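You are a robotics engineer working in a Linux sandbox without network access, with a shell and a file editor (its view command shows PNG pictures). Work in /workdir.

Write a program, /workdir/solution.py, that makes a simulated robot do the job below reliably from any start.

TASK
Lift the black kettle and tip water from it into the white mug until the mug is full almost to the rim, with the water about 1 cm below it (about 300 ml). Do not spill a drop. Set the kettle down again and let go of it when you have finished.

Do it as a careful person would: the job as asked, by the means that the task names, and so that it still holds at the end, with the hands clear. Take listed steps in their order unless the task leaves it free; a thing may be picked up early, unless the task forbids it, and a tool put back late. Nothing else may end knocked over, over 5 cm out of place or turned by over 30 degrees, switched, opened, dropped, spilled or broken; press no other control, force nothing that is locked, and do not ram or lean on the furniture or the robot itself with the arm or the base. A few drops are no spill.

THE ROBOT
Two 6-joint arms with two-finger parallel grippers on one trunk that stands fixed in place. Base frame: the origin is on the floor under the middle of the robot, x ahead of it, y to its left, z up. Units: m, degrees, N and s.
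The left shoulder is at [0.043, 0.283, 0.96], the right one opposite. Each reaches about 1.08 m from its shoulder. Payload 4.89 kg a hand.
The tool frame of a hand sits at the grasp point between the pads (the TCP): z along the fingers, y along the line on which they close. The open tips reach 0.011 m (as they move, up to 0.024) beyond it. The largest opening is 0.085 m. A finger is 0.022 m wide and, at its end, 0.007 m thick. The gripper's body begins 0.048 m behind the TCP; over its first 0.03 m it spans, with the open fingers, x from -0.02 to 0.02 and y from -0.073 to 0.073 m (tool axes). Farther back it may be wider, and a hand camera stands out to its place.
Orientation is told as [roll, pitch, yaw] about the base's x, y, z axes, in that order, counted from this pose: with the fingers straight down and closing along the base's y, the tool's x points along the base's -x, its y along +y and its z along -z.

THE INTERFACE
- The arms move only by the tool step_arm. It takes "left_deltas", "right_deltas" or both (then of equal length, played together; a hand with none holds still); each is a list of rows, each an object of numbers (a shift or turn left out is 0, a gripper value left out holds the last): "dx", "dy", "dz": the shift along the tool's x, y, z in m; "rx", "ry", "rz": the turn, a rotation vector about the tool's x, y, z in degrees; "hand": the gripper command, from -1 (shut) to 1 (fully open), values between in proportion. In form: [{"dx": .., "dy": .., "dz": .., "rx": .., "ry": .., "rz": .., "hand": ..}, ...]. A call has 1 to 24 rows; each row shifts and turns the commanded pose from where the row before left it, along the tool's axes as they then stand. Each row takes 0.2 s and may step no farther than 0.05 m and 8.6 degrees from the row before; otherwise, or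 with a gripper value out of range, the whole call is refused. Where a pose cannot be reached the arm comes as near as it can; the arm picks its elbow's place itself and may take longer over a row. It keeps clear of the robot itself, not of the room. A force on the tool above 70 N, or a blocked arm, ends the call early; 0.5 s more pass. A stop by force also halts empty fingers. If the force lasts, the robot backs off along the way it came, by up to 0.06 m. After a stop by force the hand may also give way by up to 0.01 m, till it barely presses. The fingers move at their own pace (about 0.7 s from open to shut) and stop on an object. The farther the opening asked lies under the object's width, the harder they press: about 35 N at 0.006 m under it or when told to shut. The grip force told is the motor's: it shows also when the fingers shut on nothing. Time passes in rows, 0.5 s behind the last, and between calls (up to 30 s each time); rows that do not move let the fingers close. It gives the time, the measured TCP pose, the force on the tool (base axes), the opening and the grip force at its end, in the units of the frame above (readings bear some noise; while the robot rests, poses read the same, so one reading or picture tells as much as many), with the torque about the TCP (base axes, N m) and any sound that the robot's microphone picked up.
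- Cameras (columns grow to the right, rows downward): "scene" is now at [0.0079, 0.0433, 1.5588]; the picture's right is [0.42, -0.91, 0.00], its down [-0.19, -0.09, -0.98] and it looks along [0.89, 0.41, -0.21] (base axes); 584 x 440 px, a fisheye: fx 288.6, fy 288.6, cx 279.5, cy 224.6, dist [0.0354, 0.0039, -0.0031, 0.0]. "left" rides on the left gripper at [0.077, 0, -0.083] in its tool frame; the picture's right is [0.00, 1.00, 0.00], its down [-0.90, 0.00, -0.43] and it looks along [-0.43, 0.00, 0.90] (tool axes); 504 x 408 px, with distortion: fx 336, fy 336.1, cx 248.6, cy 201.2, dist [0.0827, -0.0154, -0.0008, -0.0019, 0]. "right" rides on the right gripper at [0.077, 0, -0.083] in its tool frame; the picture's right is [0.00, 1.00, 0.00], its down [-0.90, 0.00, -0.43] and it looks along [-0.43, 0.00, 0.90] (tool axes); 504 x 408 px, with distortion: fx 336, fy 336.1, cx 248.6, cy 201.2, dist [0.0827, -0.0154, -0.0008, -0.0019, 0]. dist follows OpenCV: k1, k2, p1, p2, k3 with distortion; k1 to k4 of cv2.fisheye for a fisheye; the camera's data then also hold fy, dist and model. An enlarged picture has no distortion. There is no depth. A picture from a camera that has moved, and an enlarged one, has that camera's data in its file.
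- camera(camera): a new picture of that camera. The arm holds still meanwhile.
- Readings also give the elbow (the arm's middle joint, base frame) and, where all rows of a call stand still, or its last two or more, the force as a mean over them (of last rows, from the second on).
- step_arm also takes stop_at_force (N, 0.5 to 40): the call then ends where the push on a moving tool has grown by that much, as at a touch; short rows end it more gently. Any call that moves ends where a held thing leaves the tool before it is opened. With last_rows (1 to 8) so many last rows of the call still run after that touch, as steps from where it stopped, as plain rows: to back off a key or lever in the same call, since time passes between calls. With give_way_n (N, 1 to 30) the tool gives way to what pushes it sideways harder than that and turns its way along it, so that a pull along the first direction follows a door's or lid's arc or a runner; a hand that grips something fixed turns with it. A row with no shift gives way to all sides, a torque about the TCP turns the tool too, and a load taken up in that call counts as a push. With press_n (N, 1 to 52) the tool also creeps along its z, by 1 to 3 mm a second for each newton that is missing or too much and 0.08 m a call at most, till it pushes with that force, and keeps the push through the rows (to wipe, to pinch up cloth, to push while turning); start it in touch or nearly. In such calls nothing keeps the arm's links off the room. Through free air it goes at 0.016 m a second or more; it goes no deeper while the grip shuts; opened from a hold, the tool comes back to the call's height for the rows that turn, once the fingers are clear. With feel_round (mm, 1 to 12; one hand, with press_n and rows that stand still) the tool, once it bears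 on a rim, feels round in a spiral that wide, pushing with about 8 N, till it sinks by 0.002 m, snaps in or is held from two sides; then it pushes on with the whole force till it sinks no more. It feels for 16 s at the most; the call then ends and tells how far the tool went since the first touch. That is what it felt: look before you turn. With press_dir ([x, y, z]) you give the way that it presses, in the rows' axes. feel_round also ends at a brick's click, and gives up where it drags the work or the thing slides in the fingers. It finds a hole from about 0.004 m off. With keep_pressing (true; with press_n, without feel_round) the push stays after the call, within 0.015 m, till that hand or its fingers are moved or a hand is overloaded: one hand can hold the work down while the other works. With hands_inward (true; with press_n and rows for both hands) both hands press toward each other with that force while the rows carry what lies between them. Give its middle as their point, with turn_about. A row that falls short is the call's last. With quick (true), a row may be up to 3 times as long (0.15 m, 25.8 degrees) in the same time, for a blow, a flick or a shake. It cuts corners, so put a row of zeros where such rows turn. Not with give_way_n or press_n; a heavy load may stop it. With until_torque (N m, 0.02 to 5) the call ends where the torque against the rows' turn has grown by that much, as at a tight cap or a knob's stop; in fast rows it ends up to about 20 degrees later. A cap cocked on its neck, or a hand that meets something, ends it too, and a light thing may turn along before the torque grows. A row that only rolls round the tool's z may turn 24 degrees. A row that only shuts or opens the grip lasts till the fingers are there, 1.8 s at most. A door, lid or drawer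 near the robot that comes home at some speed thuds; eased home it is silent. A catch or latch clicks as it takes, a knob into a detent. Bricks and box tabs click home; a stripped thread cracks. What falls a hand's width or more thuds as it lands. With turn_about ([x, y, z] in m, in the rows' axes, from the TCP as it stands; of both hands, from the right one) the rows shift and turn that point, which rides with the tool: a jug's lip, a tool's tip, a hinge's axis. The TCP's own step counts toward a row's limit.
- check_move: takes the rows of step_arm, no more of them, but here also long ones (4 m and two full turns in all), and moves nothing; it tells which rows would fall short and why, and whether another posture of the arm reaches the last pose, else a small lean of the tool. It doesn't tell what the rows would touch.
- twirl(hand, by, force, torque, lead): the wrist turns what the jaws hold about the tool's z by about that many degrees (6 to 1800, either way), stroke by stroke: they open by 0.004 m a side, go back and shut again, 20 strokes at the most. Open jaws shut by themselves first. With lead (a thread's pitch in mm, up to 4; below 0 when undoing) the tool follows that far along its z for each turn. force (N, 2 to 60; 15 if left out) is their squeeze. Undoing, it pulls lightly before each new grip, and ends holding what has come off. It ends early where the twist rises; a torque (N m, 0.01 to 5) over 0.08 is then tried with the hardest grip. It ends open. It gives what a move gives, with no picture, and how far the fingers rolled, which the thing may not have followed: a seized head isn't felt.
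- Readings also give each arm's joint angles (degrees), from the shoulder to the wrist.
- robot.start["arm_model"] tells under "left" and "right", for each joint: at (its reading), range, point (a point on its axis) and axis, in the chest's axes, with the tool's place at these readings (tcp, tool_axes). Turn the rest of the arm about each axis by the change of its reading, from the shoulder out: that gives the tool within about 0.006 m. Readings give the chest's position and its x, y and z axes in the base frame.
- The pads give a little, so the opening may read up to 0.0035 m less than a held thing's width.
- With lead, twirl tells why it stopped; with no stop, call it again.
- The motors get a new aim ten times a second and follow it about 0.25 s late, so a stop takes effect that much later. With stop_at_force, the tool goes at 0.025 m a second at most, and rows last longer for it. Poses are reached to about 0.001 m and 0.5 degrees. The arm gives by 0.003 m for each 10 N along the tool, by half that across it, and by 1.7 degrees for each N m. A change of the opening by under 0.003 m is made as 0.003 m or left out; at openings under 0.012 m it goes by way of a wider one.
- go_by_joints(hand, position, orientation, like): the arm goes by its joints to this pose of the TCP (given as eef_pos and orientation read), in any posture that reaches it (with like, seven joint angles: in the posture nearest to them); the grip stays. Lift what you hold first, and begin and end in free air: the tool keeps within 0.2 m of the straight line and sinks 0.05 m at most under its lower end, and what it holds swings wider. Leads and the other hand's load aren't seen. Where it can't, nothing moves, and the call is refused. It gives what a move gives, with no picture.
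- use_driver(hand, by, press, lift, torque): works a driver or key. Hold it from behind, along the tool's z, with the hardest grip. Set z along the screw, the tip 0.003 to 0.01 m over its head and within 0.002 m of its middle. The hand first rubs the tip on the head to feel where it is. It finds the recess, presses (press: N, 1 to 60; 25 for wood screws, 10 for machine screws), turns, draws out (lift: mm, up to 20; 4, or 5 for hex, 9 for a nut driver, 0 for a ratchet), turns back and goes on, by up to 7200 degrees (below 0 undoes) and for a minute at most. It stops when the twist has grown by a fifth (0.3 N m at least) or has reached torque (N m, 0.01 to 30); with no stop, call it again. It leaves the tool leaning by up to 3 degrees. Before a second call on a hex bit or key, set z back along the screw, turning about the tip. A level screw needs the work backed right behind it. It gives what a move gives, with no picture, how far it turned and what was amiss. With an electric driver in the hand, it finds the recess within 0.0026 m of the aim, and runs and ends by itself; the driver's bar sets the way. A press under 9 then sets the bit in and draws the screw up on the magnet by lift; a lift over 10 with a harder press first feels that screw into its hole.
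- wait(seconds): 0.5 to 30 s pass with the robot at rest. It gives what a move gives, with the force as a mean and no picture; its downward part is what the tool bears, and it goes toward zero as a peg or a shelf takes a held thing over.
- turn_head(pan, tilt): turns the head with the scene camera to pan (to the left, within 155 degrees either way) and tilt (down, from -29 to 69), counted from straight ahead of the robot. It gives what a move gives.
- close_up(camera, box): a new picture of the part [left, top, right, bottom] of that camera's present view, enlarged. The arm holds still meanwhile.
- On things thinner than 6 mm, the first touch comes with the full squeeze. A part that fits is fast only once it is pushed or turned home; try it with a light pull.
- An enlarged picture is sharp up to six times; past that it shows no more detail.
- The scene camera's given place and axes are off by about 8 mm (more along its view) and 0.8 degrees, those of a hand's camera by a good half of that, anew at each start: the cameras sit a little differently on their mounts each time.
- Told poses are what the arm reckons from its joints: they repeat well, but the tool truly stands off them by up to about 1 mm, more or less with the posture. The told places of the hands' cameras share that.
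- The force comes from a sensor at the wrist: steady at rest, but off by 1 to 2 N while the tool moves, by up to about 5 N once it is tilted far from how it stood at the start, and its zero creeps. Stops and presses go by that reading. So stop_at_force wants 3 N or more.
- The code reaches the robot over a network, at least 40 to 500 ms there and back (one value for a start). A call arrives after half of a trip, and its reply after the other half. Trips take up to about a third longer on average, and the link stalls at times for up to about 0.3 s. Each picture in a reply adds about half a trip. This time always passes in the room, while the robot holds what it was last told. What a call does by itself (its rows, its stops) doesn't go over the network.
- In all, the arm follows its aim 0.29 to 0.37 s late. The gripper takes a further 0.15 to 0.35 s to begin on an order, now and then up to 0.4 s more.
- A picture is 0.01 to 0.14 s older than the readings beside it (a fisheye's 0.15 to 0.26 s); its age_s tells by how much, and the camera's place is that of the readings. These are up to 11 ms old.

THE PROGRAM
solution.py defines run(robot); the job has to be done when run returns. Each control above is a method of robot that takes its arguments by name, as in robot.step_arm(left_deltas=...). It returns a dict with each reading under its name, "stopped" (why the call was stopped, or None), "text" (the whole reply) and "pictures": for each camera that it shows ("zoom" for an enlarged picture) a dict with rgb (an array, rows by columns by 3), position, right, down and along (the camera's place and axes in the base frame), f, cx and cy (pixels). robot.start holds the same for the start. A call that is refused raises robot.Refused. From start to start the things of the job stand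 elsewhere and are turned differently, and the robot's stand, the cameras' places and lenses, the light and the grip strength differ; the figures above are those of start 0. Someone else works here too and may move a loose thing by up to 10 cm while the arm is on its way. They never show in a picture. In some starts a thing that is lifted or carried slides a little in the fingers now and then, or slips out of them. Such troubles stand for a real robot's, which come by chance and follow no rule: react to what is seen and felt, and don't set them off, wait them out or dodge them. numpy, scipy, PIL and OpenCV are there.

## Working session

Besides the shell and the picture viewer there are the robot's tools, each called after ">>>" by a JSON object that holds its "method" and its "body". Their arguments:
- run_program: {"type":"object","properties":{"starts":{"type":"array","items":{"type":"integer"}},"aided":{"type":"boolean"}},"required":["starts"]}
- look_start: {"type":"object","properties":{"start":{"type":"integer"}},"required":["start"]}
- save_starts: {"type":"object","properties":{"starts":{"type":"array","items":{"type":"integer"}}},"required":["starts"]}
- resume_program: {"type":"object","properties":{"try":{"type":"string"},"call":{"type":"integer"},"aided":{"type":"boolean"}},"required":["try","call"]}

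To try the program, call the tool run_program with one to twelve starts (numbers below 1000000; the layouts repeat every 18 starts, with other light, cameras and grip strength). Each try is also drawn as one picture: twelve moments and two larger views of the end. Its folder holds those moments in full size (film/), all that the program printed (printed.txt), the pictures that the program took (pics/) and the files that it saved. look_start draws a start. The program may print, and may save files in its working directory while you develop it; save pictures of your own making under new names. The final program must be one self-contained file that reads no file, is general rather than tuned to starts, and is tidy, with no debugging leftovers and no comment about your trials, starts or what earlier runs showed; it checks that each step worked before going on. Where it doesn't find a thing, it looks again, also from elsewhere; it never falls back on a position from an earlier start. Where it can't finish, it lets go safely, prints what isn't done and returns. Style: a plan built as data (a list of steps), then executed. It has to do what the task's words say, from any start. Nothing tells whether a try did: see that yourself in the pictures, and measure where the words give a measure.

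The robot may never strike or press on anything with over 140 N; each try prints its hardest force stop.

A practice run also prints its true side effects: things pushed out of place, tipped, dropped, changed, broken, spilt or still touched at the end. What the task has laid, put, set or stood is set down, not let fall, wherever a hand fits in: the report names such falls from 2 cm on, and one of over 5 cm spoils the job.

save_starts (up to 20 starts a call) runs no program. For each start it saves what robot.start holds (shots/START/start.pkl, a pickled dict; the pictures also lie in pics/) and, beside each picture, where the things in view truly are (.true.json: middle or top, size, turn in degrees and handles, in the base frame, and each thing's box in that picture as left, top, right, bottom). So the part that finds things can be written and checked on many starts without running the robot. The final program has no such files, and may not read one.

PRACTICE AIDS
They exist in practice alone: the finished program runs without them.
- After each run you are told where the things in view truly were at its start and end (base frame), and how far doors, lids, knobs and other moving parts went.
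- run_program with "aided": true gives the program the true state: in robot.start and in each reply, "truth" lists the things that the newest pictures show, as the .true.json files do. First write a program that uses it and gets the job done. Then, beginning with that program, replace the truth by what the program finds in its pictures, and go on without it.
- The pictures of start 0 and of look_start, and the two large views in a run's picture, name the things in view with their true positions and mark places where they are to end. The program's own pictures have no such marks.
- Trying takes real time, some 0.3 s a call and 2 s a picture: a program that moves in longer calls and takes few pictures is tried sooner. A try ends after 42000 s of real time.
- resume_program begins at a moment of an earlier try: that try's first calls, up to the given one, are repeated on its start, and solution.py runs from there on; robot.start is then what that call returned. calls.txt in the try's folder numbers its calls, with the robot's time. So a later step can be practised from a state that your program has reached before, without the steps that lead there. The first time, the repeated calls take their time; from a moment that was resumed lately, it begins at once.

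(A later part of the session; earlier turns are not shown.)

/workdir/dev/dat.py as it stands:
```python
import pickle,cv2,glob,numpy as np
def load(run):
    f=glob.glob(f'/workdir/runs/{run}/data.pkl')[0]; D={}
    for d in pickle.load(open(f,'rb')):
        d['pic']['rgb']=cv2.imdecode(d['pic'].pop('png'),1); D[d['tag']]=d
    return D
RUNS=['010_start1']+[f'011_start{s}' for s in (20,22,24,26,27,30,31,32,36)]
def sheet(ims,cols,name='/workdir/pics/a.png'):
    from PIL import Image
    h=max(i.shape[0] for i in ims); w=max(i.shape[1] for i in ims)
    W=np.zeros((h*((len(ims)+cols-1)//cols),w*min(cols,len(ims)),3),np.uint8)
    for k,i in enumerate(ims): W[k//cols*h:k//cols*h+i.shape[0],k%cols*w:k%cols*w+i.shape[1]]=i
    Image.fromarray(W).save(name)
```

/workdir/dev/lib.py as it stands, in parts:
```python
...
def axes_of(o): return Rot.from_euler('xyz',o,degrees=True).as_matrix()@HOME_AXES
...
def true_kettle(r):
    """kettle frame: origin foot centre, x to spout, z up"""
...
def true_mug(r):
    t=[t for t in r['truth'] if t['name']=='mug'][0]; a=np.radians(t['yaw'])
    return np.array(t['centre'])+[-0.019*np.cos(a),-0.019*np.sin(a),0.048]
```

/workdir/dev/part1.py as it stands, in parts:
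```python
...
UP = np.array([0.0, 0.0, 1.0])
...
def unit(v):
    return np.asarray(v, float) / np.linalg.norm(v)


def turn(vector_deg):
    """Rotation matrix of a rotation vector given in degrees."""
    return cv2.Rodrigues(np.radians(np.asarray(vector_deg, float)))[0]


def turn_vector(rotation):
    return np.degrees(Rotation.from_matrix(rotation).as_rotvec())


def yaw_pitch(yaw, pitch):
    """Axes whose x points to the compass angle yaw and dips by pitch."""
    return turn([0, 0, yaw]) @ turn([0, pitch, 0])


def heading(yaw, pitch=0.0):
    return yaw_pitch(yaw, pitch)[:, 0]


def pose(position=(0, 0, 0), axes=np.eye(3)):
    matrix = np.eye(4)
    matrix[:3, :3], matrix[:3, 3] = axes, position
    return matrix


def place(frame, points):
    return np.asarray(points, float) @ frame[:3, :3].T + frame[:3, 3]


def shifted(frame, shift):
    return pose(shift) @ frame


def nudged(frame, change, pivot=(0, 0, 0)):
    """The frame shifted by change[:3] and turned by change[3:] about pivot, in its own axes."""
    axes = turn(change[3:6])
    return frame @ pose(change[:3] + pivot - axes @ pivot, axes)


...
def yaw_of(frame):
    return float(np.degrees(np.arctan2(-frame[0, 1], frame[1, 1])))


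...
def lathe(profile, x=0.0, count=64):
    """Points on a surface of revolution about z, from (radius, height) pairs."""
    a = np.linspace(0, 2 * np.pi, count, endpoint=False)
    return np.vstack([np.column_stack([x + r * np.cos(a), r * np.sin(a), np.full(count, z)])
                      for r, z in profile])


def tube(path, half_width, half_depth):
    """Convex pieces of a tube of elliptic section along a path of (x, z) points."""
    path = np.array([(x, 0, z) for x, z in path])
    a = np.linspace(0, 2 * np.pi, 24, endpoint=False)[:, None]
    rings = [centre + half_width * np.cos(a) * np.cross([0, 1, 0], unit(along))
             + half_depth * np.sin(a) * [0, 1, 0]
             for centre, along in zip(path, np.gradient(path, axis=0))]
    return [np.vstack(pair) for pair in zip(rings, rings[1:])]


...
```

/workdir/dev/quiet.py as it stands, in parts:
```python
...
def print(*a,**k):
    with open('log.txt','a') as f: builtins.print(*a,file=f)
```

View /workdir/pics/a.png

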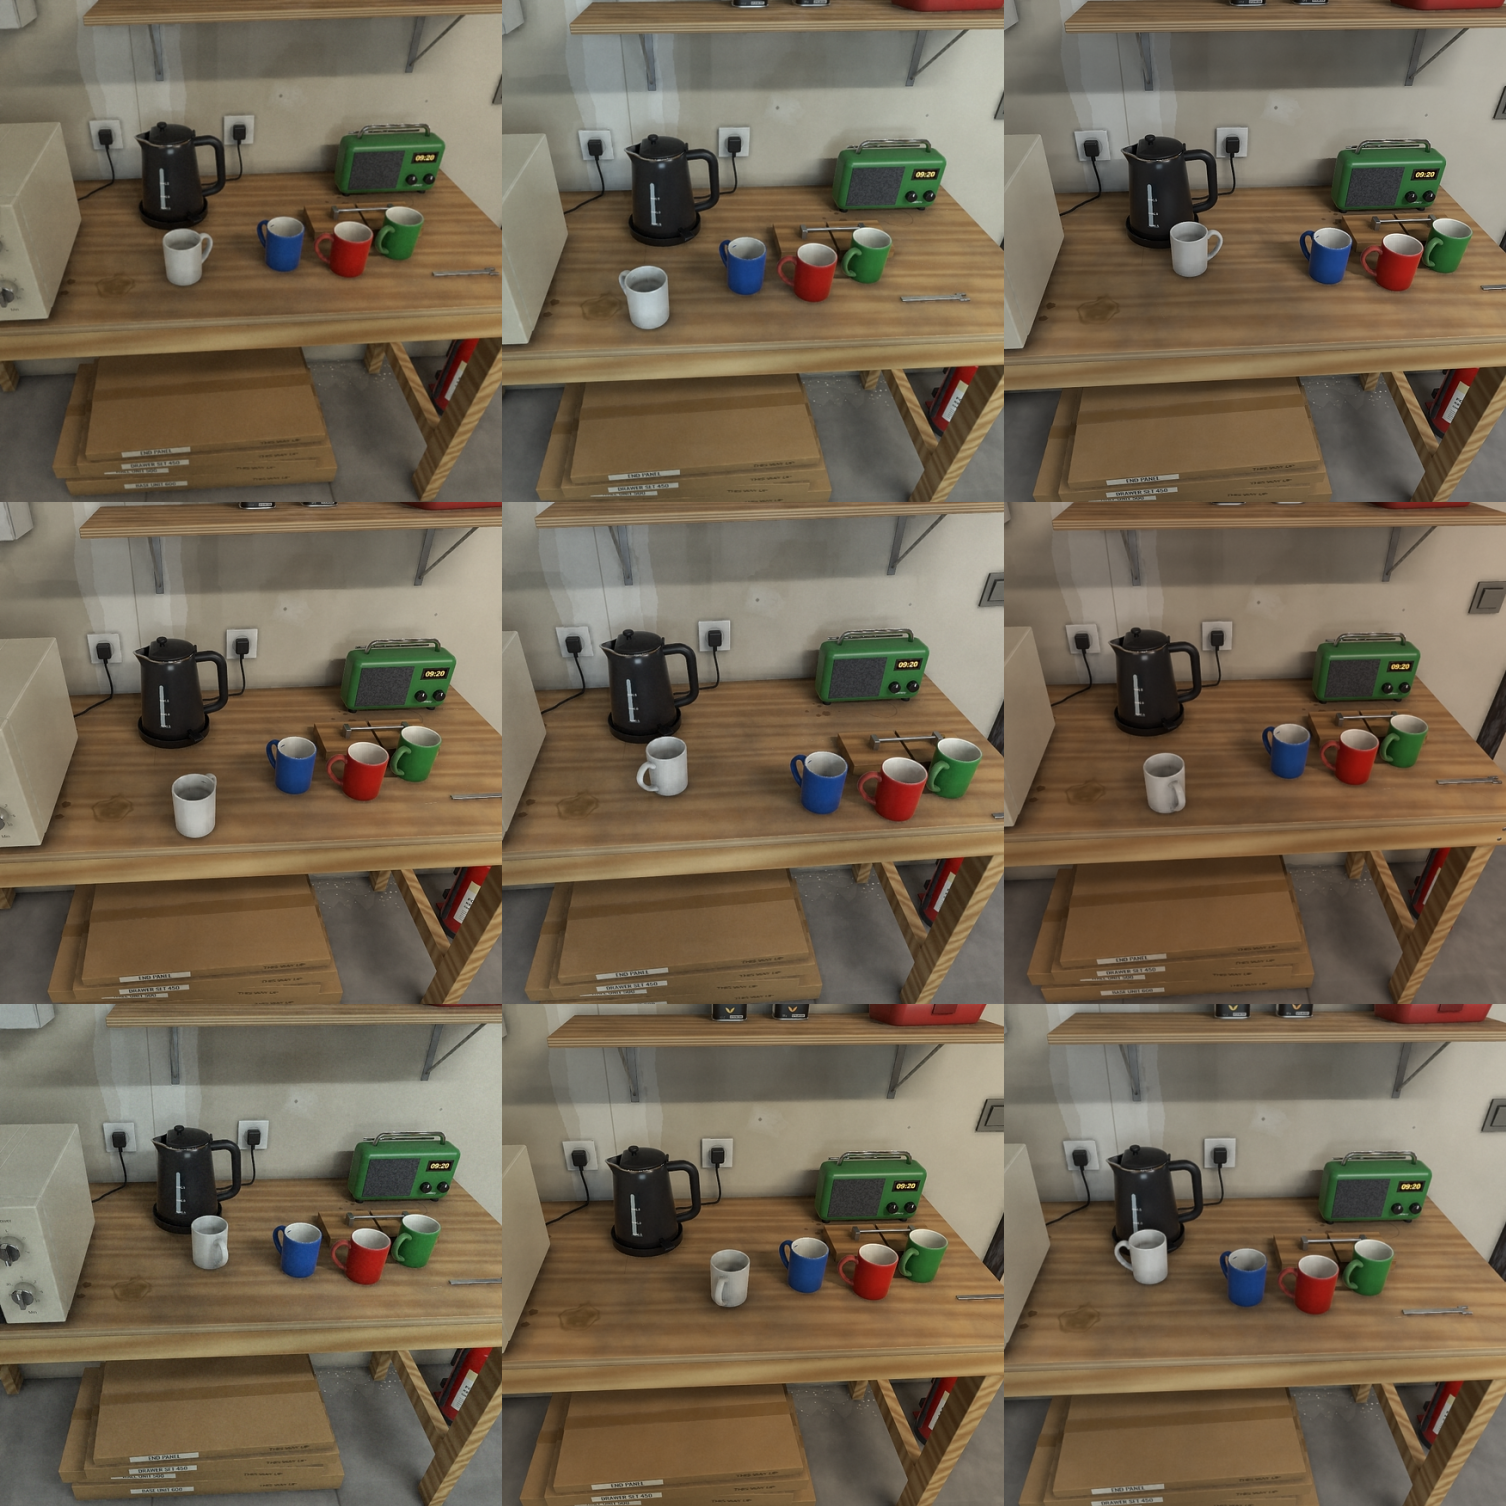

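```bash
cd /workdir/dev; cat > part2.py <<'EOF'
# ---------------------------------------------------------------- the things

# parts: convex point sets whose outline is measured; cover: parts that only hide outline;
# facing: for a mark on a surface, the direction from which it can be seen.
Shape = namedtuple("Shape", "look parts cover facing", defaults=((), None))

# The kettle's frame: origin in the middle of its foot, x towards the spout, z up.
LIP = np.array([0.078, 0.0, 0.196])
KETTLE_MIDDLE = np.array([0.0, 0.0, 0.11])
HANDLE_GRIP = np.array([-0.121, 0.0, 0.157])
BODY = lathe([(0.074, 0), (0.0785, 0.006), (0.0776, 0.025), (0.060, 0.193)])
LID = np.minimum(lathe([(0.0585, 0.198), (0.056, 0.203), (0.04, 0.2064), (0.015, 0.2083)]), [0.042, 1, 1])
KNOB = lathe([(0.009, 0.218), (0.0116, 0.221), (0.0116, 0.224), (0.008, 0.227)], x=0.0124, count=24)
SPOUT = mirrored([(0.076, 0.004, 0.192), (0.052, 0.030, 0.192), (0.064, 0, 0.166)])
SWITCH = box([0.0975, -0.0116, 0.021], [0.125, 0.0116, 0.0254], yaw=120)
HANDLE = tube([(-0.060, 0.179), (-0.080, 0.180), (-0.100, 0.1805), (-0.112, 0.175), (-0.121, 0.162),
               (-0.122, 0.148), (-0.1243, 0.110), (-0.1263, 0.076), (-0.124, 0.060), (-0.113, 0.048),
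               (-0.098, 0.0427), (-0.075, 0.036)], 0.011)
FITTINGS = [np.vstack([lathe([(0.064, 0.191), (0.064, 0.197)]), box([0.08, 0, 0.191], [0.081, 0, 0.198])]),
            box([-0.068, -0.018, 0.193], [-0.056, 0.018, 0.206]),
            box([0.07, -0.006, 0.018], [0.10, 0.006, 0.026], yaw=120),
            box([0.006, -0.006, 0.205], [0.018, 0.006, 0.22])]
GAUGE = Shape("white",
              [mirrored([(0.076, 0.0048, 0.048), (0.0665, 0.0048, 0.138), (0.066, 0.002, 0.1426)], yaw=74.6)],
              [box([0.07, -0.01, 0.04], [0.08, 0.01, 0.052], yaw=74.6)], heading(74.6))
KETTLE_PARTS = [BODY, LID, KNOB, SPOUT, SWITCH, *HANDLE]
KETTLE = [Shape("black", KETTLE_PARTS, FITTINGS), GAUGE]

SEAT_HEIGHT = 0.016
PLATE = lathe([(0.0875, 0), (0.090, 0.003), (0.090, 0.021), (0.0895, 0.0238)])
BASE = [Shape("black", [PLATE])]
KETTLE_ON_BASE = [Shape("black", [*KETTLE_PARTS, PLATE - SEAT_HEIGHT * UP], FITTINGS), GAUGE]

MUG_RADIUS, MUG_BORE, MUG_HEIGHT, MUG_HANDLE_REACH = 0.039, 0.0355, 0.095, 0.078
CUP = lathe([(0.034, 0), (0.038, 0.005), (MUG_RADIUS, 0.03), (MUG_RADIUS, MUG_HEIGHT)])
MUG = [Shape("white", [CUP])]

# The hands, in their tool frames, as far as they can hide something from a camera.
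HAND_CAMERA = pose([0.077, 0, -0.083], turn([0, -25.5, 0]) @ turn([0, 0, 90]))
OPEN_FINGERS = [box([-0.012, s * 0.042, -0.05], [0.012, s * 0.060, 0.0115]) for s in (1, -1)] + \
               [box([-0.015, s * 0.045, -0.07], [0.015, s * 0.075, -0.015]) for s in (1, -1)]
HOLDING_HAND = [box([-0.014, -0.03, -0.03], [0.014, 0.03, 0.024]),
                box([-0.022, -0.06, -0.10], [0.022, 0.06, -0.025]),
                box([0.03, -0.03, -0.125], [0.11, 0.03, -0.07]),
                lathe([(0.048, -0.29), (0.048, -0.08)], count=12)]


EOF
python3 - <<'EOF'
s=open('part1.py').read()
i=s.index('def tube(')
s=s[:i]+'''def tube(path, radius):
    """Convex pieces of a round tube along a path of (x, z) points."""
    path = np.array([(x, 0, z) for x, z in path])
    a = np.linspace(0, 2 * np.pi, 24, endpoint=False)[:, None]
    rings = [centre + radius * (np.cos(a) * np.cross([0, 1, 0], unit(along)) + np.sin(a) * [0, 1, 0])
             for centre, along in zip(path, np.gradient(path, axis=0))]
    return [np.vstack(pair) for pair in zip(rings, rings[1:])]


def box(low, high, yaw=0.0):
    return np.array(list(itertools.product(*zip(low, high))), float) @ yaw_pitch(yaw, 0).T


def mirrored(points, yaw=0.0):
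    return np.vstack([points, np.multiply(points, [1, -1, 1])]) @ yaw_pitch(yaw, 0).T


'''
open('part1.py','w').write(s)
EOF
cat > part3.py <<'EOF'
# ---------------------------------------------------------------- vision

class Picture:
    """An enlarged (undistorted) picture with the pose of its camera."""

    def __init__(self, data, mount=np.zeros(6)):
        self.rgb = np.asarray(data["rgb"], np.float32)
        axes = np.column_stack([data["right"], data["down"], data["along"]])
        self.told = pose(data["position"], Rotation.from_matrix(axes).as_matrix())
        self.camera = nudged(self.told, mount)
        self.f, self.centre = float(data["f"]), np.array([data["cx"], data["cy"]], float)
        self.size = np.array(self.rgb.shape[1::-1])
        self.hidden = np.zeros(self.rgb.shape[:2], np.uint8)
        self.layers = {}

    def seen(self, frame):
        return np.linalg.inv(self.camera) @ frame

    def project(self, seen_points):
        return self.centre + self.f * seen_points[..., :2] / np.maximum(seen_points[..., 2:], 0.02)

    def pixels(self, points):
        return self.project(place(self.seen(np.eye(4)), points))

    def paint(self, mask, parts, seen):
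        for part in parts:
            corners = np.clip(self.project(place(seen, part)), -1e4, 1e4).round().astype(np.int32)
            cv2.fillConvexPoly(mask, cv2.convexHull(corners), 1)
        return mask

    def without(self, *things):
        """The same picture, of no use for measuring where these (parts, frame) pairs stand."""
        other = copy.copy(self)
        other.hidden = self.hidden.copy()
        for parts, frame in things:
            self.paint(other.hidden, parts, self.seen(frame))
        return other

    def marked(self, mask, pixels):
        at = np.clip(np.round(pixels), 0, self.size - 1).astype(int)
        return mask[at[..., 1], at[..., 0]] > 0

    def usable(self, pixels):
        return np.all((pixels > 3) & (pixels < self.size - 4), axis=-1) & ~self.marked(self.hidden, pixels)

    def layer(self, look, blur):
        """A grey picture in which white, black or coloured (unlike the bench) things are bright."""
        key = (look, round(blur, 1))
        if key not in self.layers:
            rgb = self.rgb / max(self.rgb.mean(), 20.0)
            if look == "coloured":
                tint = rgb - rgb.mean(axis=2, keepdims=True)
                usual = unit(np.median(tint, axis=(0, 1)))
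                grey = np.linalg.norm(tint - (tint @ usual).clip(0)[..., None] * usual, axis=2)
            else:
                grey = rgb.min(axis=2) if look == "white" else -rgb.max(axis=2)
            self.layers[key] = cv2.GaussianBlur(grey.astype(np.float32), (0, 0), key[1])
        return self.layers[key]


def sample(image, pixels):
    flat = pixels.reshape(-1, pixels.shape[-2], 2).astype(np.float32)
    values = cv2.remap(image, flat, None, cv2.INTER_LINEAR, borderMode=cv2.BORDER_REPLICATE)
    return values.reshape(pixels.shape[:-1] + image.shape[2:])


def outline(picture, shape, seen):
    """Visible points of the shape's silhouette (own frame) and their outward normals in the picture."""
    spacing = 0.004 * picture.f / seen[2, 3]
    points, normals = [], []
    for part in shape.parts:
        flat = picture.project(place(seen, part)).astype(np.float32)
        hull = cv2.convexHull(flat, returnPoints=False).ravel()
        loop = np.append(hull, hull[0])
        sides = np.diff(flat[loop], axis=0)
        run = np.append(0, np.cumsum(np.linalg.norm(sides, axis=1)))
        stops = np.arange(0.5 * spacing, run[-1], spacing)
        side = sides[np.searchsorted(run, stops) - 1]
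        points.append(np.column_stack([np.interp(stops, run, c) for c in part[loop].T]))
        normals.append(side[:, ::-1] * [1, -1] / np.linalg.norm(side, axis=1, keepdims=True))
    points, normals = np.vstack(points), np.vstack(normals)
    flat = picture.project(place(seen, points))
    itself = picture.paint(np.zeros_like(picture.hidden), [*shape.parts, *shape.cover], seen)
    keep = picture.usable(flat) & ~picture.marked(itself, flat + 2.5 * normals)
    if shape.facing is not None:
        keep &= seen[:3, :3] @ shape.facing @ unit(place(seen, shape.parts[0][0])) < -0.45
    return points[keep], normals[keep]


def find_edges(picture, shape, seen, reach):
    """Looks within reach (m) across the silhouette: points, normals (m a pixel), edges, their weights."""
    points, normals = outline(picture, shape, seen)
    if not len(points):
        return points, normals, normals, np.zeros(0)
    scale = picture.f / seen[2, 3]
    flat = picture.project(place(seen, points))
    steps = np.arange(-np.ceil(reach * scale) - 3, np.ceil(reach * scale) + 4)
    lines = flat[:, None] + steps[:, None] * normals[:, None]
    along = normals[:, None, ::-1] * [-1, 1]
    grey = picture.layer(shape.look, 1.0)
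    profile = np.mean([sample(grey, lines + k * along) for k in (-3, -1.5, 0, 1.5, 3)], axis=0)
    drop, steps = profile[:, :-4] - profile[:, 4:], steps[2:-2]
    before, peak, after = drop[:, :-2], drop[:, 1:-1], drop[:, 2:]
    peaks = peak.clip(0) * (peak >= np.maximum(before, after))
    best = (peaks ** 0.5 * np.exp(-0.5 * (steps[1:-1] / steps[-1]) ** 2)).argmax(axis=1)
    before, peak, after = (a[np.arange(len(points)), best] for a in (before, peaks, after))
    between = np.clip(0.5 * (after - before) / np.maximum(2 * peak - before - after, 1e-6), -1, 1)
    edges = flat + (steps[best + 1] + between)[:, None] * normals
    return points, normals / scale, edges, np.clip((peak - 0.05) / 0.15, 0, 1)


def fit(sightings, start, spread, reaches=(0.010, 0.006, 0.004, 0.003, 0.002)):
    """Adjusts parameters until the things' silhouettes lie on the pictures' edges.

    sightings(parameters) lists (picture, thing, pose of the thing as the camera sees it); spread is
    the expected size of each parameter. Returns the parameters and, for each sighting, the share
    of its silhouette that lies on an edge.
    """
    x, spread = np.array(start, float) / spread, np.asarray(spread, float)
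    for reach in reaches:
        found = [[np.concatenate(a) for a in zip(*(find_edges(picture, s, seen, reach) for s in thing))]
                 for picture, thing, seen in sightings(x * spread)]
        strength = np.concatenate([f[3] for f in found])

        def misses(values):
            return [np.sum((picture.project(place(seen, points)) - edges) * normals, axis=1)
                    for (picture, _, seen), (points, normals, edges, _) in zip(sightings(values * spread), found)]

        miss = np.concatenate(misses(x))
        slope = np.column_stack([(np.concatenate(misses(x + d)) - miss) / 0.01 for d in 0.01 * np.eye(len(x))])
        step = np.zeros(len(x))
        for width in reach * np.array([0.6, 0.45, 0.35, 0.3]):
            weight = strength / (1 + ((miss + slope @ step) / width) ** 2) ** 2 / EDGE_NOISE ** 2
            step = -np.linalg.solve(slope.T @ (slope * weight[:, None]) + np.eye(len(x)),
                                    slope.T @ (weight * miss) + x)
        x = x + step
    return x * spread, [float(np.sum(f[3] * (np.abs(m) < 0.0012)) / max(len(m), 40))
                        for f, m in zip(found, misses(x))]


def track(pictures, thing, guess, spread, pivot=np.zeros(3)):
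    """The pose of a thing that stands within about twice the spread of the guess, and its support."""
    spread = np.maximum(spread, 1e-6)

    def sightings(change):
        return [(p, thing, p.seen(nudged(guess, change, pivot))) for p in pictures]

    changes = np.random.default_rng(0).normal(size=(2500, 6)) * spread
    changes[0] = 0
    turns = Rotation.from_rotvec(np.radians(changes[:, 3:])).as_matrix()
    scores = np.zeros(len(changes))
    for picture, _, seen in sightings(changes[0]):
        points, normals = (a[::2] for a in outline(picture, thing[0], seen))
        if len(points):
            moved = (points - pivot) @ turns.transpose(0, 2, 1) + pivot + changes[:, None, :3]
            flat = picture.project(place(seen, moved))
            width = 0.004 * picture.f / seen[2, 3]
            grey = picture.layer(thing[0].look, width / 2)
            drop = sample(grey, flat - width * normals) - sample(grey, flat + width * normals)
            scores += np.clip(drop, -0.2, 0.4).mean(axis=1)
    fits = [fit(sightings, changes[i], spread) for i in [0, *np.argsort(-scores)[:3]]]
    change, support = max(fits, key=lambda f: np.mean(f[1]))
    return nudged(guess, change, pivot), float(np.mean(support))


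def upright_things(picture, look, radius, height, least):
    """Places on the bench where an upright cylinder of that look stands out, the clearest first."""
    grid = np.stack(np.meshgrid(np.arange(0.45, 1.2, 0.008), np.arange(-0.7, 0.6, 0.008), [BENCH]),
                    axis=-1).reshape(-1, 1, 3)
    toward = (picture.camera[:3, 3] - grid) * [1, 1, 0]
    toward /= np.linalg.norm(toward, axis=-1, keepdims=True)
    across = np.cross(UP, toward)
    grey = picture.layer(look, 2.0)

    def patch(fronts, sides, heights):
        front, side, up = np.array(list(itertools.product(fronts, sides, heights))).T[..., None]
        flat = picture.pixels(grid + radius * (front * toward + side * across) + height * up * UP)
        return np.where(picture.usable(flat).all(axis=1), sample(grey, flat).mean(axis=1), np.nan)

    inside = patch([0.7], [-0.65, 0, 0.65], [0.08, 0.35, 0.6, 0.85])
    around = np.array([patch([0], [-1.35], [0.05, 0.3, 0.55]), patch([0], [1.35], [0.05, 0.3, 0.55]),
                       patch([1.6], [-0.6, 0, 0.6], [0])])
    score = np.nan_to_num(inside - 0.5 * (around.mean(axis=0) + around.max(axis=0)), nan=-1.0)
    places = []
    while score.max() > least:
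        places.append(grid[score.argmax(), 0]); SC.append(round(score.max(),2))
        score[np.linalg.norm(grid[:, 0] - places[-1], axis=1) < 2 * radius] = -1
    return places


EOF
cat > vtest.py <<'EOF'
import numpy as np, cv2, itertools, pickle, time, copy
from scipy.spatial.transform import Rotation
from collections import namedtuple
import lib
from dat import *
np.set_printoptions(precision=4,suppress=True,linewidth=160)
EDGE_NOISE=0.0012; BENCH=0.88; SC=[]
for f in (1,2,3): exec(open(f'part{f}.py').read())
def tk(d):
    K=lib.true_kettle(d); return None if K is None else pose(*K)
def tm(d): return pose(lib.true_mug(d)-0.095*UP)
def tool(d,h): return pose(d['read'][h+'_eef_pos'],lib.axes_of(d['read'][h+'_orientation']))
def draw(p,thing,T,gamma=0.7,im=None,col=(0,255,0)):
    if im is None: im=(255*(p.rgb/255)**gamma).astype(np.uint8); im[p.hidden>0,2]=160
    for shape in thing:
        pts,n=outline(p,shape,p.seen(T))
        for u in p.pixels(place(T,pts)): cv2.circle(im,(int(round(u[0]*16)),int(round(u[1]*16))),14,col,-1,cv2.LINE_AA,4)
    return im
EOF
cat > v7.py <<'EOF'
exec(open('vtest.py').read())
print(HAND_CAMERA[:3,:3]-lib.CAM_AXES)
for r in RUNS:
    d=load(r)['scenez']; p=Picture(d['pic']); print(r,'mug',tm(d)[:2,3],'kettle',tk(d)[:2,3])
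    for look,rad,h,least in(('white',0.039,0.095,0.1),('black',0.075,0.19,0.1),('coloured',0.039,0.095,0.05)):
        SC.clear(); t0=time.time(); f=upright_things(p,look,rad,h,least); print('  ',look,[(*np.round(x[:2],3).tolist(),float(s)) for x,s in zip(f,SC)][:5],round(time.time()-t0,2))
EOF
python3 v7.py
```

```text
[[ 0.     -0.0002  0.0005]
 [ 0.      0.      0.    ]
 [ 0.      0.0005  0.0002]]
010_start1 mug [0.7738 0.1354] kettle [1.03  0.108]
   white [(0.762, 0.148, 0.9900000095367432), (0.938, -0.42, 0.5199999809265137), (0.914, -0.644, 0.5199999809265137), (0.89, -0.244, 0.4399999976158142), (1.194, 0.052, 0.4300000071525574)] 0.07
   black [(0.898, 0.108, 0.6100000143051147), (1.042, 0.06, 0.49000000953674316), (0.874, -0.316, 0.4000000059604645), (0.762, 0.044, 0.28999999165534973), (1.114, 0.34, 0.27000001072883606)] 0.06
   coloured [(0.834, -0.236, 0.44999998807907104), (0.802, -0.372, 0.3700000047683716), (0.858, -0.5, 0.27000001072883606), (1.09, -0.532, 0.1899999976158142), (0.762, -0.204, 0.15000000596046448)] 0.07
011_start20 mug [0.7641 0.0316] kettle [1.03  0.058]
   white [(0.802, 0.004, 0.9100000262260437), (0.938, -0.404, 0.550000011920929), (0.954, -0.236, 0.47999998927116394), (0.722, 0.308, 0.44999998807907104), (0.962, -0.54, 0.3499999940395355)] 0.06
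   black [(0.954, 0.036, 0.6100000143051147), (1.098, -0.036, 0.5699999928474426), (1.066, -0.444, 0.4000000059604645), (0.922, -0.492, 0.36000001430511475), (1.17, -0.636, 0.2800000011920929)] 0.06
   coloured [(0.834, -0.212, 0.44999998807907104), (0.802, -0.356, 0.41999998688697815), (0.866, -0.492, 0.28999999165534973), (1.17, -0.66, 0.20000000298023224), (0.73, -0.324, 0.11999999731779099)] 0.07
011_start22 mug [0.6583 0.0769] kettle [0.98  0.058]
   white [(0.674, 0.076, 0.8999999761581421), (0.866, -0.3, 0.5400000214576721), (0.866, -0.132, 0.47999998927116394), (1.194, -0.028, 0.41999998688697815), (1.194, 0.188, 0.4099999964237213)] 0.06
   black [(0.962, 0.06, 0.5400000214576721), (0.842, -0.38, 0.4399999976158142), (0.81, 0.06, 0.3799999952316284), (0.698, 0.204, 0.3199999928474426), (0.682, -0.02, 0.28999999165534973)] 0.06
   coloured [(0.762, -0.116, 0.47999998927116394), (0.73, -0.26, 0.4000000059604645), (0.786, -0.388, 0.2800000011920929), (1.074, -0.62, 0.2199999988079071), (1.106, -0.436, 0.11999999731779099)] 0.07
011_start24 mug [ 0.8178 -0.0057] kettle [0.98  0.058]
   white [(0.842, 0.004, 0.7799999713897705), (0.874, -0.5, 0.5), (0.858, -0.316, 0.5), (1.194, -0.02, 0.49000000953674316), (0.93, -0.348, 0.38999998569488525)] 0.06
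   black [(0.898, 0.108, 0.5), (1.13, 0.068, 0.4699999988079071), (0.85, -0.396, 0.3400000035762787), (1.13, -0.116, 0.3400000035762787), (0.746, 0.1, 0.2800000011920929)] 0.06
   coloured [(0.786, -0.3, 0.47999998927116394), (0.754, -0.436, 0.3799999952316284), (0.818, -0.572, 0.30000001192092896), (1.074, -0.612, 0.20999999344348907), (1.106, -0.428, 0.12999999523162842)] 0.08
011_start26 mug [0.6349 0.0101] kettle [0.98  0.058]
   white [(0.666, -0.012, 0.9100000262260437), (0.85, -0.412, 0.5199999809265137), (0.874, -0.252, 0.4699999988079071), (1.194, -0.06, 0.44999998807907104), (1.194, 0.164, 0.41999998688697815)] 0.06
   black [(0.962, 0.036, 0.5899999737739563), (0.786, 0.02, 0.4399999976158142), (0.986, -0.444, 0.3199999928474426), (1.13, -0.148, 0.3100000023841858), (1.074, -0.628, 0.28999999165534973)] 0.06
   coloured [(0.762, -0.22, 0.4300000071525574), (0.73, -0.364, 0.3700000047683716), (0.802, -0.508, 0.28999999165534973), (1.09, -0.652, 0.2199999988079071), (1.106, -0.46, 0.11999999731779099)] 0.07
011_start27 mug [0.741  0.0441] kettle [0.98  0.108]
   white [(0.778, 0.036, 0.75), (0.778, -0.468, 0.5400000214576721), (0.866, -0.644, 0.5099999904632568), (0.826, -0.3, 0.4300000071525574), (1.194, 0.028, 0.3499999940395355)] 0.06
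   black [(1.058, 0.044, 0.6800000071525574), (0.914, 0.092, 0.5400000214576721), (0.762, 0.14, 0.3100000023841858), (1.13, 0.332, 0.2800000011920929), (1.194, 0.124, 0.27000001072883606)] 0.06
   coloured [(0.698, -0.268, 0.4399999976158142), (0.666, -0.412, 0.3700000047683716), (0.738, -0.556, 0.3400000035762787), (1.13, -0.58, 0.20000000298023224), (1.146, -0.396, 0.11999999731779099)] 0.07
011_start30 mug [0.7049 0.0566] kettle [1.03  0.108]
   white [(0.722, 0.052, 0.9200000166893005), (0.922, -0.404, 0.5400000214576721), (0.954, -0.684, 0.5099999904632568), (0.922, -0.236, 0.47999998927116394), (0.978, -0.564, 0.3499999940395355)] 0.06
   black [(1.018, 0.108, 0.6000000238418579), (0.866, 0.084, 0.5099999904632568), (0.898, -0.484, 0.3400000035762787), (0.746, -0.444, 0.3400000035762787), (1.058, -0.38, 0.33000001311302185)] 0.06
   coloured [(0.818, -0.212, 0.4300000071525574), (0.786, -0.356, 0.36000001430511475), (0.85, -0.492, 0.28999999165534973), (1.146, -0.572, 0.1899999976158142), (1.162, -0.38, 0.11999999731779099)] 0.07
011_start31 mug [ 0.8364 -0.0403] kettle [1.03  0.008]
   white [(0.866, -0.06, 0.8199999928474426), (0.922, -0.444, 0.5299999713897705), (0.93, -0.276, 0.5199999809265137), (0.722, 0.268, 0.4099999964237213), (0.946, -0.58, 0.3400000035762787)] 0.06
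   black [(0.946, 0.052, 0.5099999904632568), (1.09, -0.084, 0.46000000834465027), (1.042, -0.476, 0.3400000035762787), (0.898, -0.524, 0.33000001311302185), (1.138, -0.668, 0.3199999928474426)] 0.06
   coloured [(0.826, -0.252, 0.4699999988079071), (0.786, -0.388, 0.4699999988079071), (0.85, -0.532, 0.23999999463558197), (1.146, -0.692, 0.20000000298023224), (0.754, -0.22, 0.12999999523162842)] 0.07
011_start32 mug [ 0.7425 -0.0814] kettle [0.98  0.108]
   white [(0.738, -0.084, 0.7799999713897705), (0.866, -0.436, 0.5099999904632568), (0.906, -0.684, 0.5), (0.834, -0.268, 0.46000000834465027), (1.17, 0.028, 0.4399999976158142)] 0.06
   black [(0.938, 0.1, 0.5600000023841858), (0.826, -0.324, 0.3499999940395355), (0.786, 0.092, 0.33000001311302185), (0.986, -0.372, 0.3100000023841858), (1.106, 0.108, 0.28999999165534973)] 0.06
   coloured [(0.77, -0.244, 0.4000000059604645), (0.738, -0.38, 0.36000001430511475), (0.802, -0.516, 0.30000001192092896), (1.042, -0.556, 0.20999999344348907), (1.122, -0.596, 0.11999999731779099)] 0.07
011_start36 mug [0.8284 0.0932] kettle [0.98  0.108]
   white [(0.834, 0.092, 0.9700000286102295), (0.834, -0.292, 0.5400000214576721), (0.866, -0.668, 0.5099999904632568), (1.178, 0.028, 0.46000000834465027), (0.81, -0.124, 0.44999998807907104)] 0.06
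   black [(1.106, 0.116, 0.6299999952316284), (0.978, 0.036, 0.5299999713897705), (0.81, -0.364, 0.4099999964237213), (0.746, -0.02, 0.38999998569488525), (0.962, -0.364, 0.2800000011920929)] 0.05
   coloured [(0.738, -0.116, 0.46000000834465027), (0.706, -0.252, 0.3400000035762787), (0.762, -0.38, 0.30000001192092896), (1.042, -0.564, 0.2199999988079071), (1.066, -0.38, 0.11999999731779099)] 0.07
```

```bash
cd /workdir/dev; python3 - <<'EOF'
s=open('part3.py').read()
i=s.index('def track(')
s=s[:i]+'''def contrast(picture, look, seen_points, normals, width):
    """How clearly a silhouette of that look stands out, for each of many placings of its points."""
    flat = picture.project(seen_points)
    across = width * picture.f / np.median(seen_points[..., 2])
    grey = picture.layer(look, across / 2)
    drop = sample(grey, flat - across * normals) - sample(grey, flat + across * normals)
    return np.mean(np.clip(drop, -0.2, 0.4) * picture.usable(flat), axis=1)


def track(pictures, thing, guess, spread, pivot=np.zeros(3)):
    """The pose of a thing that stands within about twice the spread of the guess, and its support."""
    spread = np.maximum(spread, 1e-6)

    def sightings(change):
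        return [(p, thing, p.seen(nudged(guess, change, pivot))) for p in pictures]

    changes = np.random.default_rng(0).normal(size=(2500, 6)) * spread
    changes[0] = 0
    turns = Rotation.from_rotvec(np.radians(changes[:, 3:])).as_matrix()
    scores = np.zeros(len(changes))
    for picture, _, seen in sightings(changes[0]):
        points, normals = (a[::2] for a in outline(picture, thing[0], seen))
        if len(points):
            moved = (points - pivot) @ turns.transpose(0, 2, 1) + pivot + changes[:, None, :3]
            scores += contrast(picture, thing[0].look, place(seen, moved), normals, 0.004)
    fits = [fit(sightings, changes[i], spread) for i in [0, *np.argsort(-scores)[:3]]]
    change, support = max(fits, key=lambda f: np.mean(f[1]))
    return nudged(guess, change, pivot), float(np.mean(support))


def search_bench(picture, look, body, least):
    """Places on the bench where an upright round body of that look stands out, the clearest first."""
    eye, along = picture.camera[:3, 3], picture.camera[:3, :3] @ [*((picture.size / 2 - picture.centre) / picture.f), 1]
    middle = eye + along * (BENCH + 0.05 - eye[2]) / along[2] - 0.05 * UP
    whole = copy.copy(picture)
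    whole.hidden = np.zeros_like(picture.hidden)
    points, normals = (a[::2] for a in outline(whole, Shape(look, [body]), picture.seen(pose(middle))))
    if not len(points):
        return []
    grid = np.stack(np.meshgrid(np.arange(0.45, 1.2, 0.007), np.arange(-0.7, 0.6, 0.007), [BENCH]), -1).reshape(-1, 3)
    swing = np.arctan2(*(grid - eye).T[1::-1]) - np.arctan2(*(middle - eye)[1::-1])
    turns = Rotation.from_rotvec(swing[:, None] * UP).as_matrix()
    moved = points @ turns.transpose(0, 2, 1) + grid[:, None]
    score = contrast(picture, look, place(picture.seen(np.eye(4)), moved), normals, 0.006)
    places = []
    while score.max() > least and len(places) < 8:
        places.append(pose(grid[score.argmax()])); SC.append(round(float(score.max()),2))
        score[np.linalg.norm(grid - places[-1][:3, 3], axis=1) < 2 * body[:, 0].max()] = -1
    return places


'''
open('part3.py','w').write(s)
EOF
cat > v7.py <<'EOF'
exec(open('vtest.py').read())
for r in RUNS:
    d=load(r)['scenez']; p=Picture(d['pic']); print(r,'mug',tm(d)[:2,3],'kettle',tk(d)[:2,3])
    for look,body,least in(('white',CUP,0.1),('black',np.vstack([BODY,LID])+0.016*UP,0.1),('coloured',CUP,0.04)):
        SC.clear(); t0=time.time(); f=search_bench(p,look,body,least); print('  ',look,[(*np.round(x[:2,3],3).tolist(),float(s)) for x,s in zip(f,SC)][:3 if look!='coloured' else 6],round(time.time()-t0,2))
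EOF
python3 v7.py
```

```text
010_start1 mug [0.7738 0.1354] kettle [1.03  0.108]
   white [(0.751, 0.147, 0.4), (1.199, 0.266, 0.25), (0.947, -0.679, 0.2)] 0.17
   black [(0.968, 0.119, 0.31), (0.961, -0.427, 0.17), (1.129, 0.14, 0.16)] 0.28
   coloured [(0.835, -0.238, 0.19), (0.807, -0.371, 0.17), (0.863, -0.497, 0.16), (1.178, -0.588, 0.15), (0.758, -0.21, 0.12), (0.737, -0.336, 0.12)] 0.12
011_start20 mug [0.7641 0.0316] kettle [1.03  0.058]
   white [(0.8, 0.007, 0.37), (0.919, -0.406, 0.21), (0.954, -0.238, 0.17)] 0.12
   black [(1.031, 0.035, 0.26), (1.199, 0.042, 0.17), (0.877, -0.469, 0.14)] 0.21
   coloured [(0.835, -0.217, 0.21), (0.807, -0.357, 0.19), (0.856, -0.483, 0.16), (0.737, -0.322, 0.13), (1.171, -0.651, 0.12), (0.758, -0.203, 0.11)] 0.13
011_start22 mug [0.6583 0.0769] kettle [0.98  0.058]
   white [(0.667, 0.077, 0.36), (1.199, 0.196, 0.22), (0.835, -0.294, 0.21)] 0.12
   black [(0.961, 0.056, 0.27), (1.122, 0.07, 0.16), (1.164, 0.287, 0.14)] 0.2
   coloured [(0.758, -0.119, 0.21), (0.73, -0.259, 0.17), (0.786, -0.385, 0.15), (1.157, -0.686, 0.15), (1.087, -0.616, 0.11), (0.716, -0.35, 0.11)] 0.12
011_start24 mug [ 0.8178 -0.0057] kettle [0.98  0.058]
   white [(0.828, 0.0, 0.38), (1.199, 0.21, 0.23), (1.143, -0.014, 0.22)] 0.12
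   black [(1.024, 0.077, 0.21), (0.968, -0.518, 0.17), (1.157, 0.301, 0.15)] 0.19
   coloured [(0.786, -0.301, 0.2), (0.758, -0.434, 0.17), (0.814, -0.567, 0.15), (1.164, -0.679, 0.15), (0.716, -0.266, 0.12), (1.087, -0.609, 0.11)] 0.12
011_start26 mug [0.6349 0.0101] kettle [0.98  0.058]
   white [(0.653, -0.014, 0.38), (1.199, 0.168, 0.28), (0.842, -0.42, 0.2)] 0.11
   black [(0.961, 0.035, 0.28), (1.122, 0.042, 0.16), (0.947, -0.448, 0.15)] 0.22
   coloured [(0.758, -0.224, 0.19), (0.737, -0.364, 0.17), (0.793, -0.497, 0.17), (1.185, -0.7, 0.13), (1.101, -0.651, 0.12), (1.017, -0.609, 0.11)] 0.11
011_start27 mug [0.741  0.0441] kettle [0.98  0.108]
   white [(0.765, 0.042, 0.37), (1.199, 0.028, 0.21), (1.045, 0.119, 0.18)] 0.12
   black [(0.975, 0.112, 0.24), (1.178, 0.357, 0.18), (1.136, 0.126, 0.17)] 0.19
   coloured [(0.695, -0.266, 0.21), (0.667, -0.406, 0.17), (0.73, -0.546, 0.16), (1.136, -0.588, 0.12), (1.066, -0.553, 0.11), (0.625, -0.231, 0.09)] 0.12
011_start30 mug [0.7049 0.0566] kettle [1.03  0.108]
   white [(0.716, 0.056, 0.39), (0.898, -0.406, 0.22), (0.933, -0.245, 0.18)] 0.11
   black [(1.017, 0.105, 0.27), (1.185, 0.126, 0.17), (0.989, -0.469, 0.15)] 0.2
   coloured [(0.821, -0.217, 0.19), (0.842, -0.483, 0.17), (0.786, -0.35, 0.16), (0.744, -0.189, 0.12), (1.143, -0.56, 0.11), (1.066, -0.532, 0.09)] 0.12
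011_start31 mug [ 0.8364 -0.0403] kettle [1.03  0.008]
   white [(0.863, -0.056, 0.4), (0.905, -0.448, 0.22), (0.702, 0.273, 0.17)] 0.12
   black [(1.087, -0.007, 0.24), (0.926, -0.007, 0.16), (0.87, -0.504, 0.14)] 0.19
   coloured [(0.821, -0.252, 0.21), (0.786, -0.385, 0.19), (0.842, -0.518, 0.14), (1.073, -0.651, 0.11), (0.716, -0.35, 0.11), (0.744, -0.224, 0.1)] 0.13
011_start32 mug [ 0.7425 -0.0814] kettle [0.98  0.108]
   white [(0.737, -0.084, 0.4), (1.185, 0.245, 0.29), (1.192, -0.133, 0.2)] 0.11
   black [(0.933, 0.098, 0.32), (0.884, -0.441, 0.17), (1.129, 0.329, 0.16)] 0.22
   coloured [(0.772, -0.252, 0.18), (0.744, -0.385, 0.17), (0.793, -0.511, 0.16), (1.115, -0.609, 0.15), (0.702, -0.217, 0.12), (1.045, -0.546, 0.11)] 0.13
011_start36 mug [0.8284 0.0932] kettle [0.98  0.108]
   white [(0.821, 0.091, 0.39), (1.192, 0.245, 0.32), (0.982, 0.105, 0.21)] 0.1
   black [(0.968, 0.098, 0.27), (0.779, -0.35, 0.16), (1.122, 0.329, 0.15)] 0.2
   coloured [(0.737, -0.112, 0.19), (0.751, -0.371, 0.16), (0.702, -0.245, 0.16), (1.122, -0.623, 0.15), (1.052, -0.56, 0.11), (0.968, -0.525, 0.1)] 0.12
```

```bash
cd /workdir/dev; cat > v8.py <<'EOF'
exec(open('vtest.py').read())
def P(d,mount=np.zeros(6)): return Picture(d['pic'],mount).without((OPEN_FINGERS,tool(d,'left')),(HOLDING_HAND,tool(d,'right')))
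def err(T,K,pt=np.zeros(3)):
    return ((place(T,pt)-place(K,pt))*1000).round(1),turn_vector(K[:3,:3].T@T[:3,:3]).round(1)
rng=np.random.default_rng(1); mounts={}
for r in RUNS:
    D=load(r)
    if 'v4k' not in D: continue
    M=tm(D['scenez']); K=tk(D['v4k']); t0=time.time()
    mp=[P(D[t]) for t in('v0m','v1m')]; 
    ms=[track([p],MUG,shifted(M,[*rng.normal(size=2)*0.005,0]),[0.008,0.008,0.004,0.5,0.5,0]) for p in mp]
    kp=[P(D[t]).without(([CUP],ms[0][0])) for t in('v3k','v4k')]
    ks=[track([p],KETTLE_ON_BASE,nudged(K,np.r_[rng.normal(size=2)*0.005,0,0,0,rng.normal()*5]),[0.008,0.008,0.005,0.5,0.5,5]) for p in kp]
    m0=pose([*np.mean([m[0][:2,3] for m in ms],0),BENCH]); k0=pose([*np.mean([m[0][:2,3] for m in ks],0),BENCH+SEAT_HEIGHT],yaw_pitch(yaw_of(ks[1][0]),0))
    def poses(x): return shifted(m0,[*x[6:8],0]),nudged(k0,np.r_[x[8:10],0,0,0,x[10]])
    def sightings(x):
        m,k=poses(x)
        return [(p,th,np.linalg.inv(nudged(p.told,x[:6]))@T) for ps,th,T in((mp,MUG,m),(kp,KETTLE_ON_BASE,k)) for p in ps]
    x,s=fit(sightings,np.zeros(11),[0.005]*3+[0.5]*3+[0.02]*4+[5],(0.015,0.012,0.008,0.005,0.003,0.002,0.002))
    m,k=poses(x); mounts[r]=x[:6]
    print(r,np.round([a[1] for a in ms+ks],2),'->',np.round(s,2),'mount',(x[:6]*[1e3,1e3,1e3,1,1,1]).round(1),'mug',err(m,M)[0][:2],'ket',err(k,K)[0][:2],err(k,K)[1][2],round(time.time()-t0,1))
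    B=pose([*k[:2,3],BENCH])
    for t in('shut','up2','up','p0k','p1k','back','hover','down'):
        if t not in D or tk(D[t]) is None: continue
        p=P(D[t],x[:6]).without(([CUP],m),([PLATE],B)); K=tk(D[t])
        g=nudged(K,rng.normal(size=6)*[0.003,0.002,0.003,1.5,3,1.5],HANDLE_GRIP)
        T,s=track([p],KETTLE,g,[0.005,0.004,0.005,2.5,4,2.5],HANDLE_GRIP)
        print('    ',t,round(s,2),'lip' if t[0]=='p' else 'foot',*err(T,K,LIP if t[0]=='p' else np.zeros(3)))
pickle.dump(mounts,open('mounts.pkl','wb'))
EOF
python3 v8.py
```

```text
010_start1 [1.   0.96 0.89 0.89] -> [0.98 0.65 0.89 0.88] mount [-5.3 -3.6 -5.8 -0.2 -0.  -0.2] mug [2.2 0.4] ket [0.1 0.5] 0.4 0.4
     shut 0.91 foot [ 0.5  0.2 -0.2] [ 0.1 -0.   0.2]
     up2 0.91 foot [0.2 0.3 0.1] [ 0.1 -0.   0.3]
     up 0.83 foot [-0.9  0.8  0.4] [ 0.1 -0.1  0.5]
     p0k 0.87 lip [-2.5  0.6 -0. ] [-0.5  0.4 -0. ]
     p1k 0.84 lip [-4.4 -0.7  0.3] [-1.3  0.5  0.6]
     back 0.9 foot [-0.7  0.1  0.3] [0.  0.1 0.3]
     hover 0.89 foot [0.4 0.2 0.2] [-0.1  0.1  0.2]
     down 0.92 foot [ 0.4  0.3 -0.3] [-0.  -0.   0.4]
011_start20 [0.89 0.94 0.86 0.9 ] -> [0.86 0.76 0.87 0.89] mount [ 2.  -4.   4.3  0.5  0.3 -0.1] mug [2.6 1.6] ket [0.4 3.2] 0.4 0.4
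     shut 0.93 foot [1.  2.5 0.2] [-0.1 -0.   0.3]
     up2 0.92 foot [0.2 2.5 0.5] [-0.1  0.   0.5]
     up 0.9 foot [-1.3  2.8  0.5] [0.1 0.1 0.5]
     p0k 0.85 lip [-0.3  1.9  1.9] [0.  0.  0.2]
     p1k 0.87 lip [-0.7  3.2  4.2] [-0.5 -0.7 -0.4]
     back 0.9 foot [-0.7  3.   0.9] [-0.1 -0.1  0.6]
     hover 0.89 foot [0.4 2.7 0.4] [-0.1 -0.   0.4]
     down 0.92 foot [0.3 2.7 0.2] [ 0.  -0.   0.4]
011_start24 [0.94 0.93 0.71 0.89] -> [0.64 0.77 0.72 0.89] mount [-5.6  4.5  4.1 -0.3  0.2  0.5] mug [-1.1 -2.4] ket [-2.2 -0. ] 0.1 0.4
     shut 0.93 foot [-2.3 -0.5 -0.1] [0.1 0.  0.1]
     up2 0.93 foot [-1.7 -1.  -0.1] [-0.2  0.2 -0.2]
     up 0.93 foot [-3.4 -0.1 -0.1] [ 0.3 -0.2  0.1]
     p0k 0.79 lip [-0.5  0.6 -1.9] [ 0.3  0.3 -0.4]
     p1k 0.9 lip [-5.3 -3.2  2. ] [-1.1 -0.4  0. ]
     back 0.92 foot [-3.2  0.2 -0.2] [-0.  -0.1  0.1]
     hover 0.96 foot [-3.1 -0.1 -0.2] [-0.1  0.1  0.1]
     down 0.85 foot [-3.  -0.5 -0.3] [-0.1  0.1  0. ]
011_start27 [0.83 0.92 0.85 0.91] -> [0.77 0.8  0.86 0.91] mount [ 2.8 -2.   2.2  0.4  0.4  0. ] mug [1.2 2.5] ket [1.4 3. ] 0.3 0.4
     shut 0.94 foot [ 2.9  2.3 -0.4] [-0.2  0.2 -0.2]
     up2 0.81 foot [1.9 1.8 0. ] [-0.2  0.4 -0.1]
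     up 0.85 foot [0.2 3.  0.5] [-0.1  0.1  0.2]
     p0k 0.82 lip [-0.2  2.   1.4] [-0.  -0.1  0.5]
     p1k 0.81 lip [1.6 2.4 2.8] [-0.2 -0.8 -0.2]
     back 0.9 foot [0.3 3.1 0.4] [-0.2  0.2  0.4]
     hover 0.87 foot [ 2.   2.8 -0.2] [-0.2  0.   0.3]
     down 0.94 foot [ 2.   2.3 -0.4] [-0.1  0.2  0.1]
011_start31 [0.9  0.95 0.77 0.87] -> [0.79 0.71 0.77 0.84] mount [-2.6 -5.6  0.5 -0.2  0.  -0.1] mug [-1.8  0. ] ket [-1.5  1.3] 0.3 0.4
     shut 0.86 foot [-1.2  1.1 -0.4] [0.1 0.1 0.1]
     up2 0.87 foot [-0.6  0.9 -0.2] [-0.1  0.1 -0.1]
     up 0.92 foot [-1.7  1.3  0.4] [-0.3 -0.1  0. ]
     p0k 0.95 lip [1.1 1.2 0.8] [ 0.4 -0.4 -0.1]
     p1k 0.71 lip [-5.3 -3.5 -0.9] [-1.2 -0.   1. ]
     back 0.86 foot [-1.7  1.  -0.7] [0.3 0.  0.3]
     hover 0.89 foot [-3.2  1.7  1.6] [-0.2 -0.1  0.4]
     down 0.89 foot [-3.2  1.8  1.6] [-0.2 -0.1  0.3]
011_start32 [0.85 0.86 0.8  0.88] -> [0.73 0.65 0.8  0.88] mount [-4.8 -5.   7.1 -0.6 -0.2 -0.1] mug [0.1 1.5] ket [0.1 2.2] 0.1 0.4
     shut 0.89 foot [-0.3  2.2 -0.1] [ 0.1 -0.1  0.2]
     up2 0.94 foot [-0.6  2.2  0.1] [ 0.2 -0.2  0.2]
     up 0.96 foot [-0.7  2.4  0.2] [ 0.1 -0.2  0.1]
     p0k 0.7 lip [-0.6 -1.5  4.2] [-1.2 -1.1  0.2]
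     p1k 0.71 lip [0.9 1.2 5.9] [-0.  -1.7  0.2]
     back 0.93 foot [-1.3  2.9  0.3] [ 0.1 -0.1  0.1]
     hover 0.92 foot [-0.1  1.9 -0.1] [0.  0.1 0.1]
     down 0.92 foot [-0.5  2.4 -0.1] [ 0.1 -0.1  0.1]
011_start36 [0.96 0.82 0.84 0.86] -> [0.94 0.6  0.84 0.86] mount [-2.3 -1.1  6.6  0.2  0.2  0.2] mug [0.7 1.9] ket [-0.4  1.6] -0.1 0.4
     shut 0.9 foot [ 0.8  0.3 -0.5] [ 0.   0.2 -0.4]
     up2 0.91 foot [0.7 1.3 0.2] [-0.3  0.  -0.4]
     up 0.85 foot [-1.4  1.7 -0. ] [-0.2  0.2 -0.1]
     p0k 0.83 lip [1.1 1.4 0.6] [ 0.5 -0.1 -0.5]
     p1k 0.83 lip [-1.4  0.6  1.5] [-0.  -0.4  0.3]
     back 0.87 foot [-1.1  1.6 -0.4] [-0.   0.2 -0.3]
     hover 0.93 foot [ 0.4  0.7 -0.2] [-0.1  0.2 -0.5]
     down 0.86 foot [ 0.2  1.4 -0.3] [ 0.2 -0.   0. ]
```

```bash
cd /workdir/dev; ls ../runs/008_start0 ../runs/007_start0 | head -70 | tr '\n' ' '; cat > w1.py <<'EOF'
exec(open('vtest.py').read())
def L(run,n): 
    r=pickle.load(open(f'../runs/{run}/{n}.pkl','rb')); return list(r['pictures'].values())[0]
ims=[]
for run,n in [('008_start0',n) for n in('z66','z74','z77','z80','z83','z64','end')]+[('007_start0',n) for n in('z72','z76')]:
    p=L(run,n); ims.append(p['rgb'][::-1,::-1])
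sheet(ims,3)
EOF
python3 w1.py
```

```text
../runs/007_start0: calls.txt film film.png full.pkl pics printed.txt solution.py y63.pkl y64.pkl y65.pkl y66.pkl y67.pkl y68.pkl y69.pkl y70.pkl y71.pkl y72.pkl y73.pkl y74.pkl y75.pkl y76.pkl z63.pkl z64.pkl z65.pkl z66.pkl z67.pkl z68.pkl z69.pkl z70.pkl z71.pkl z72.pkl z73.pkl z74.pkl z75.pkl z76.pkl  ../runs/008_start0: calls.txt end.pkl film film.png full.pkl pics printed.txt solution.py z64.pkl z66.pkl z74.pkl z77.pkl z80.pkl z83.pkl 
```

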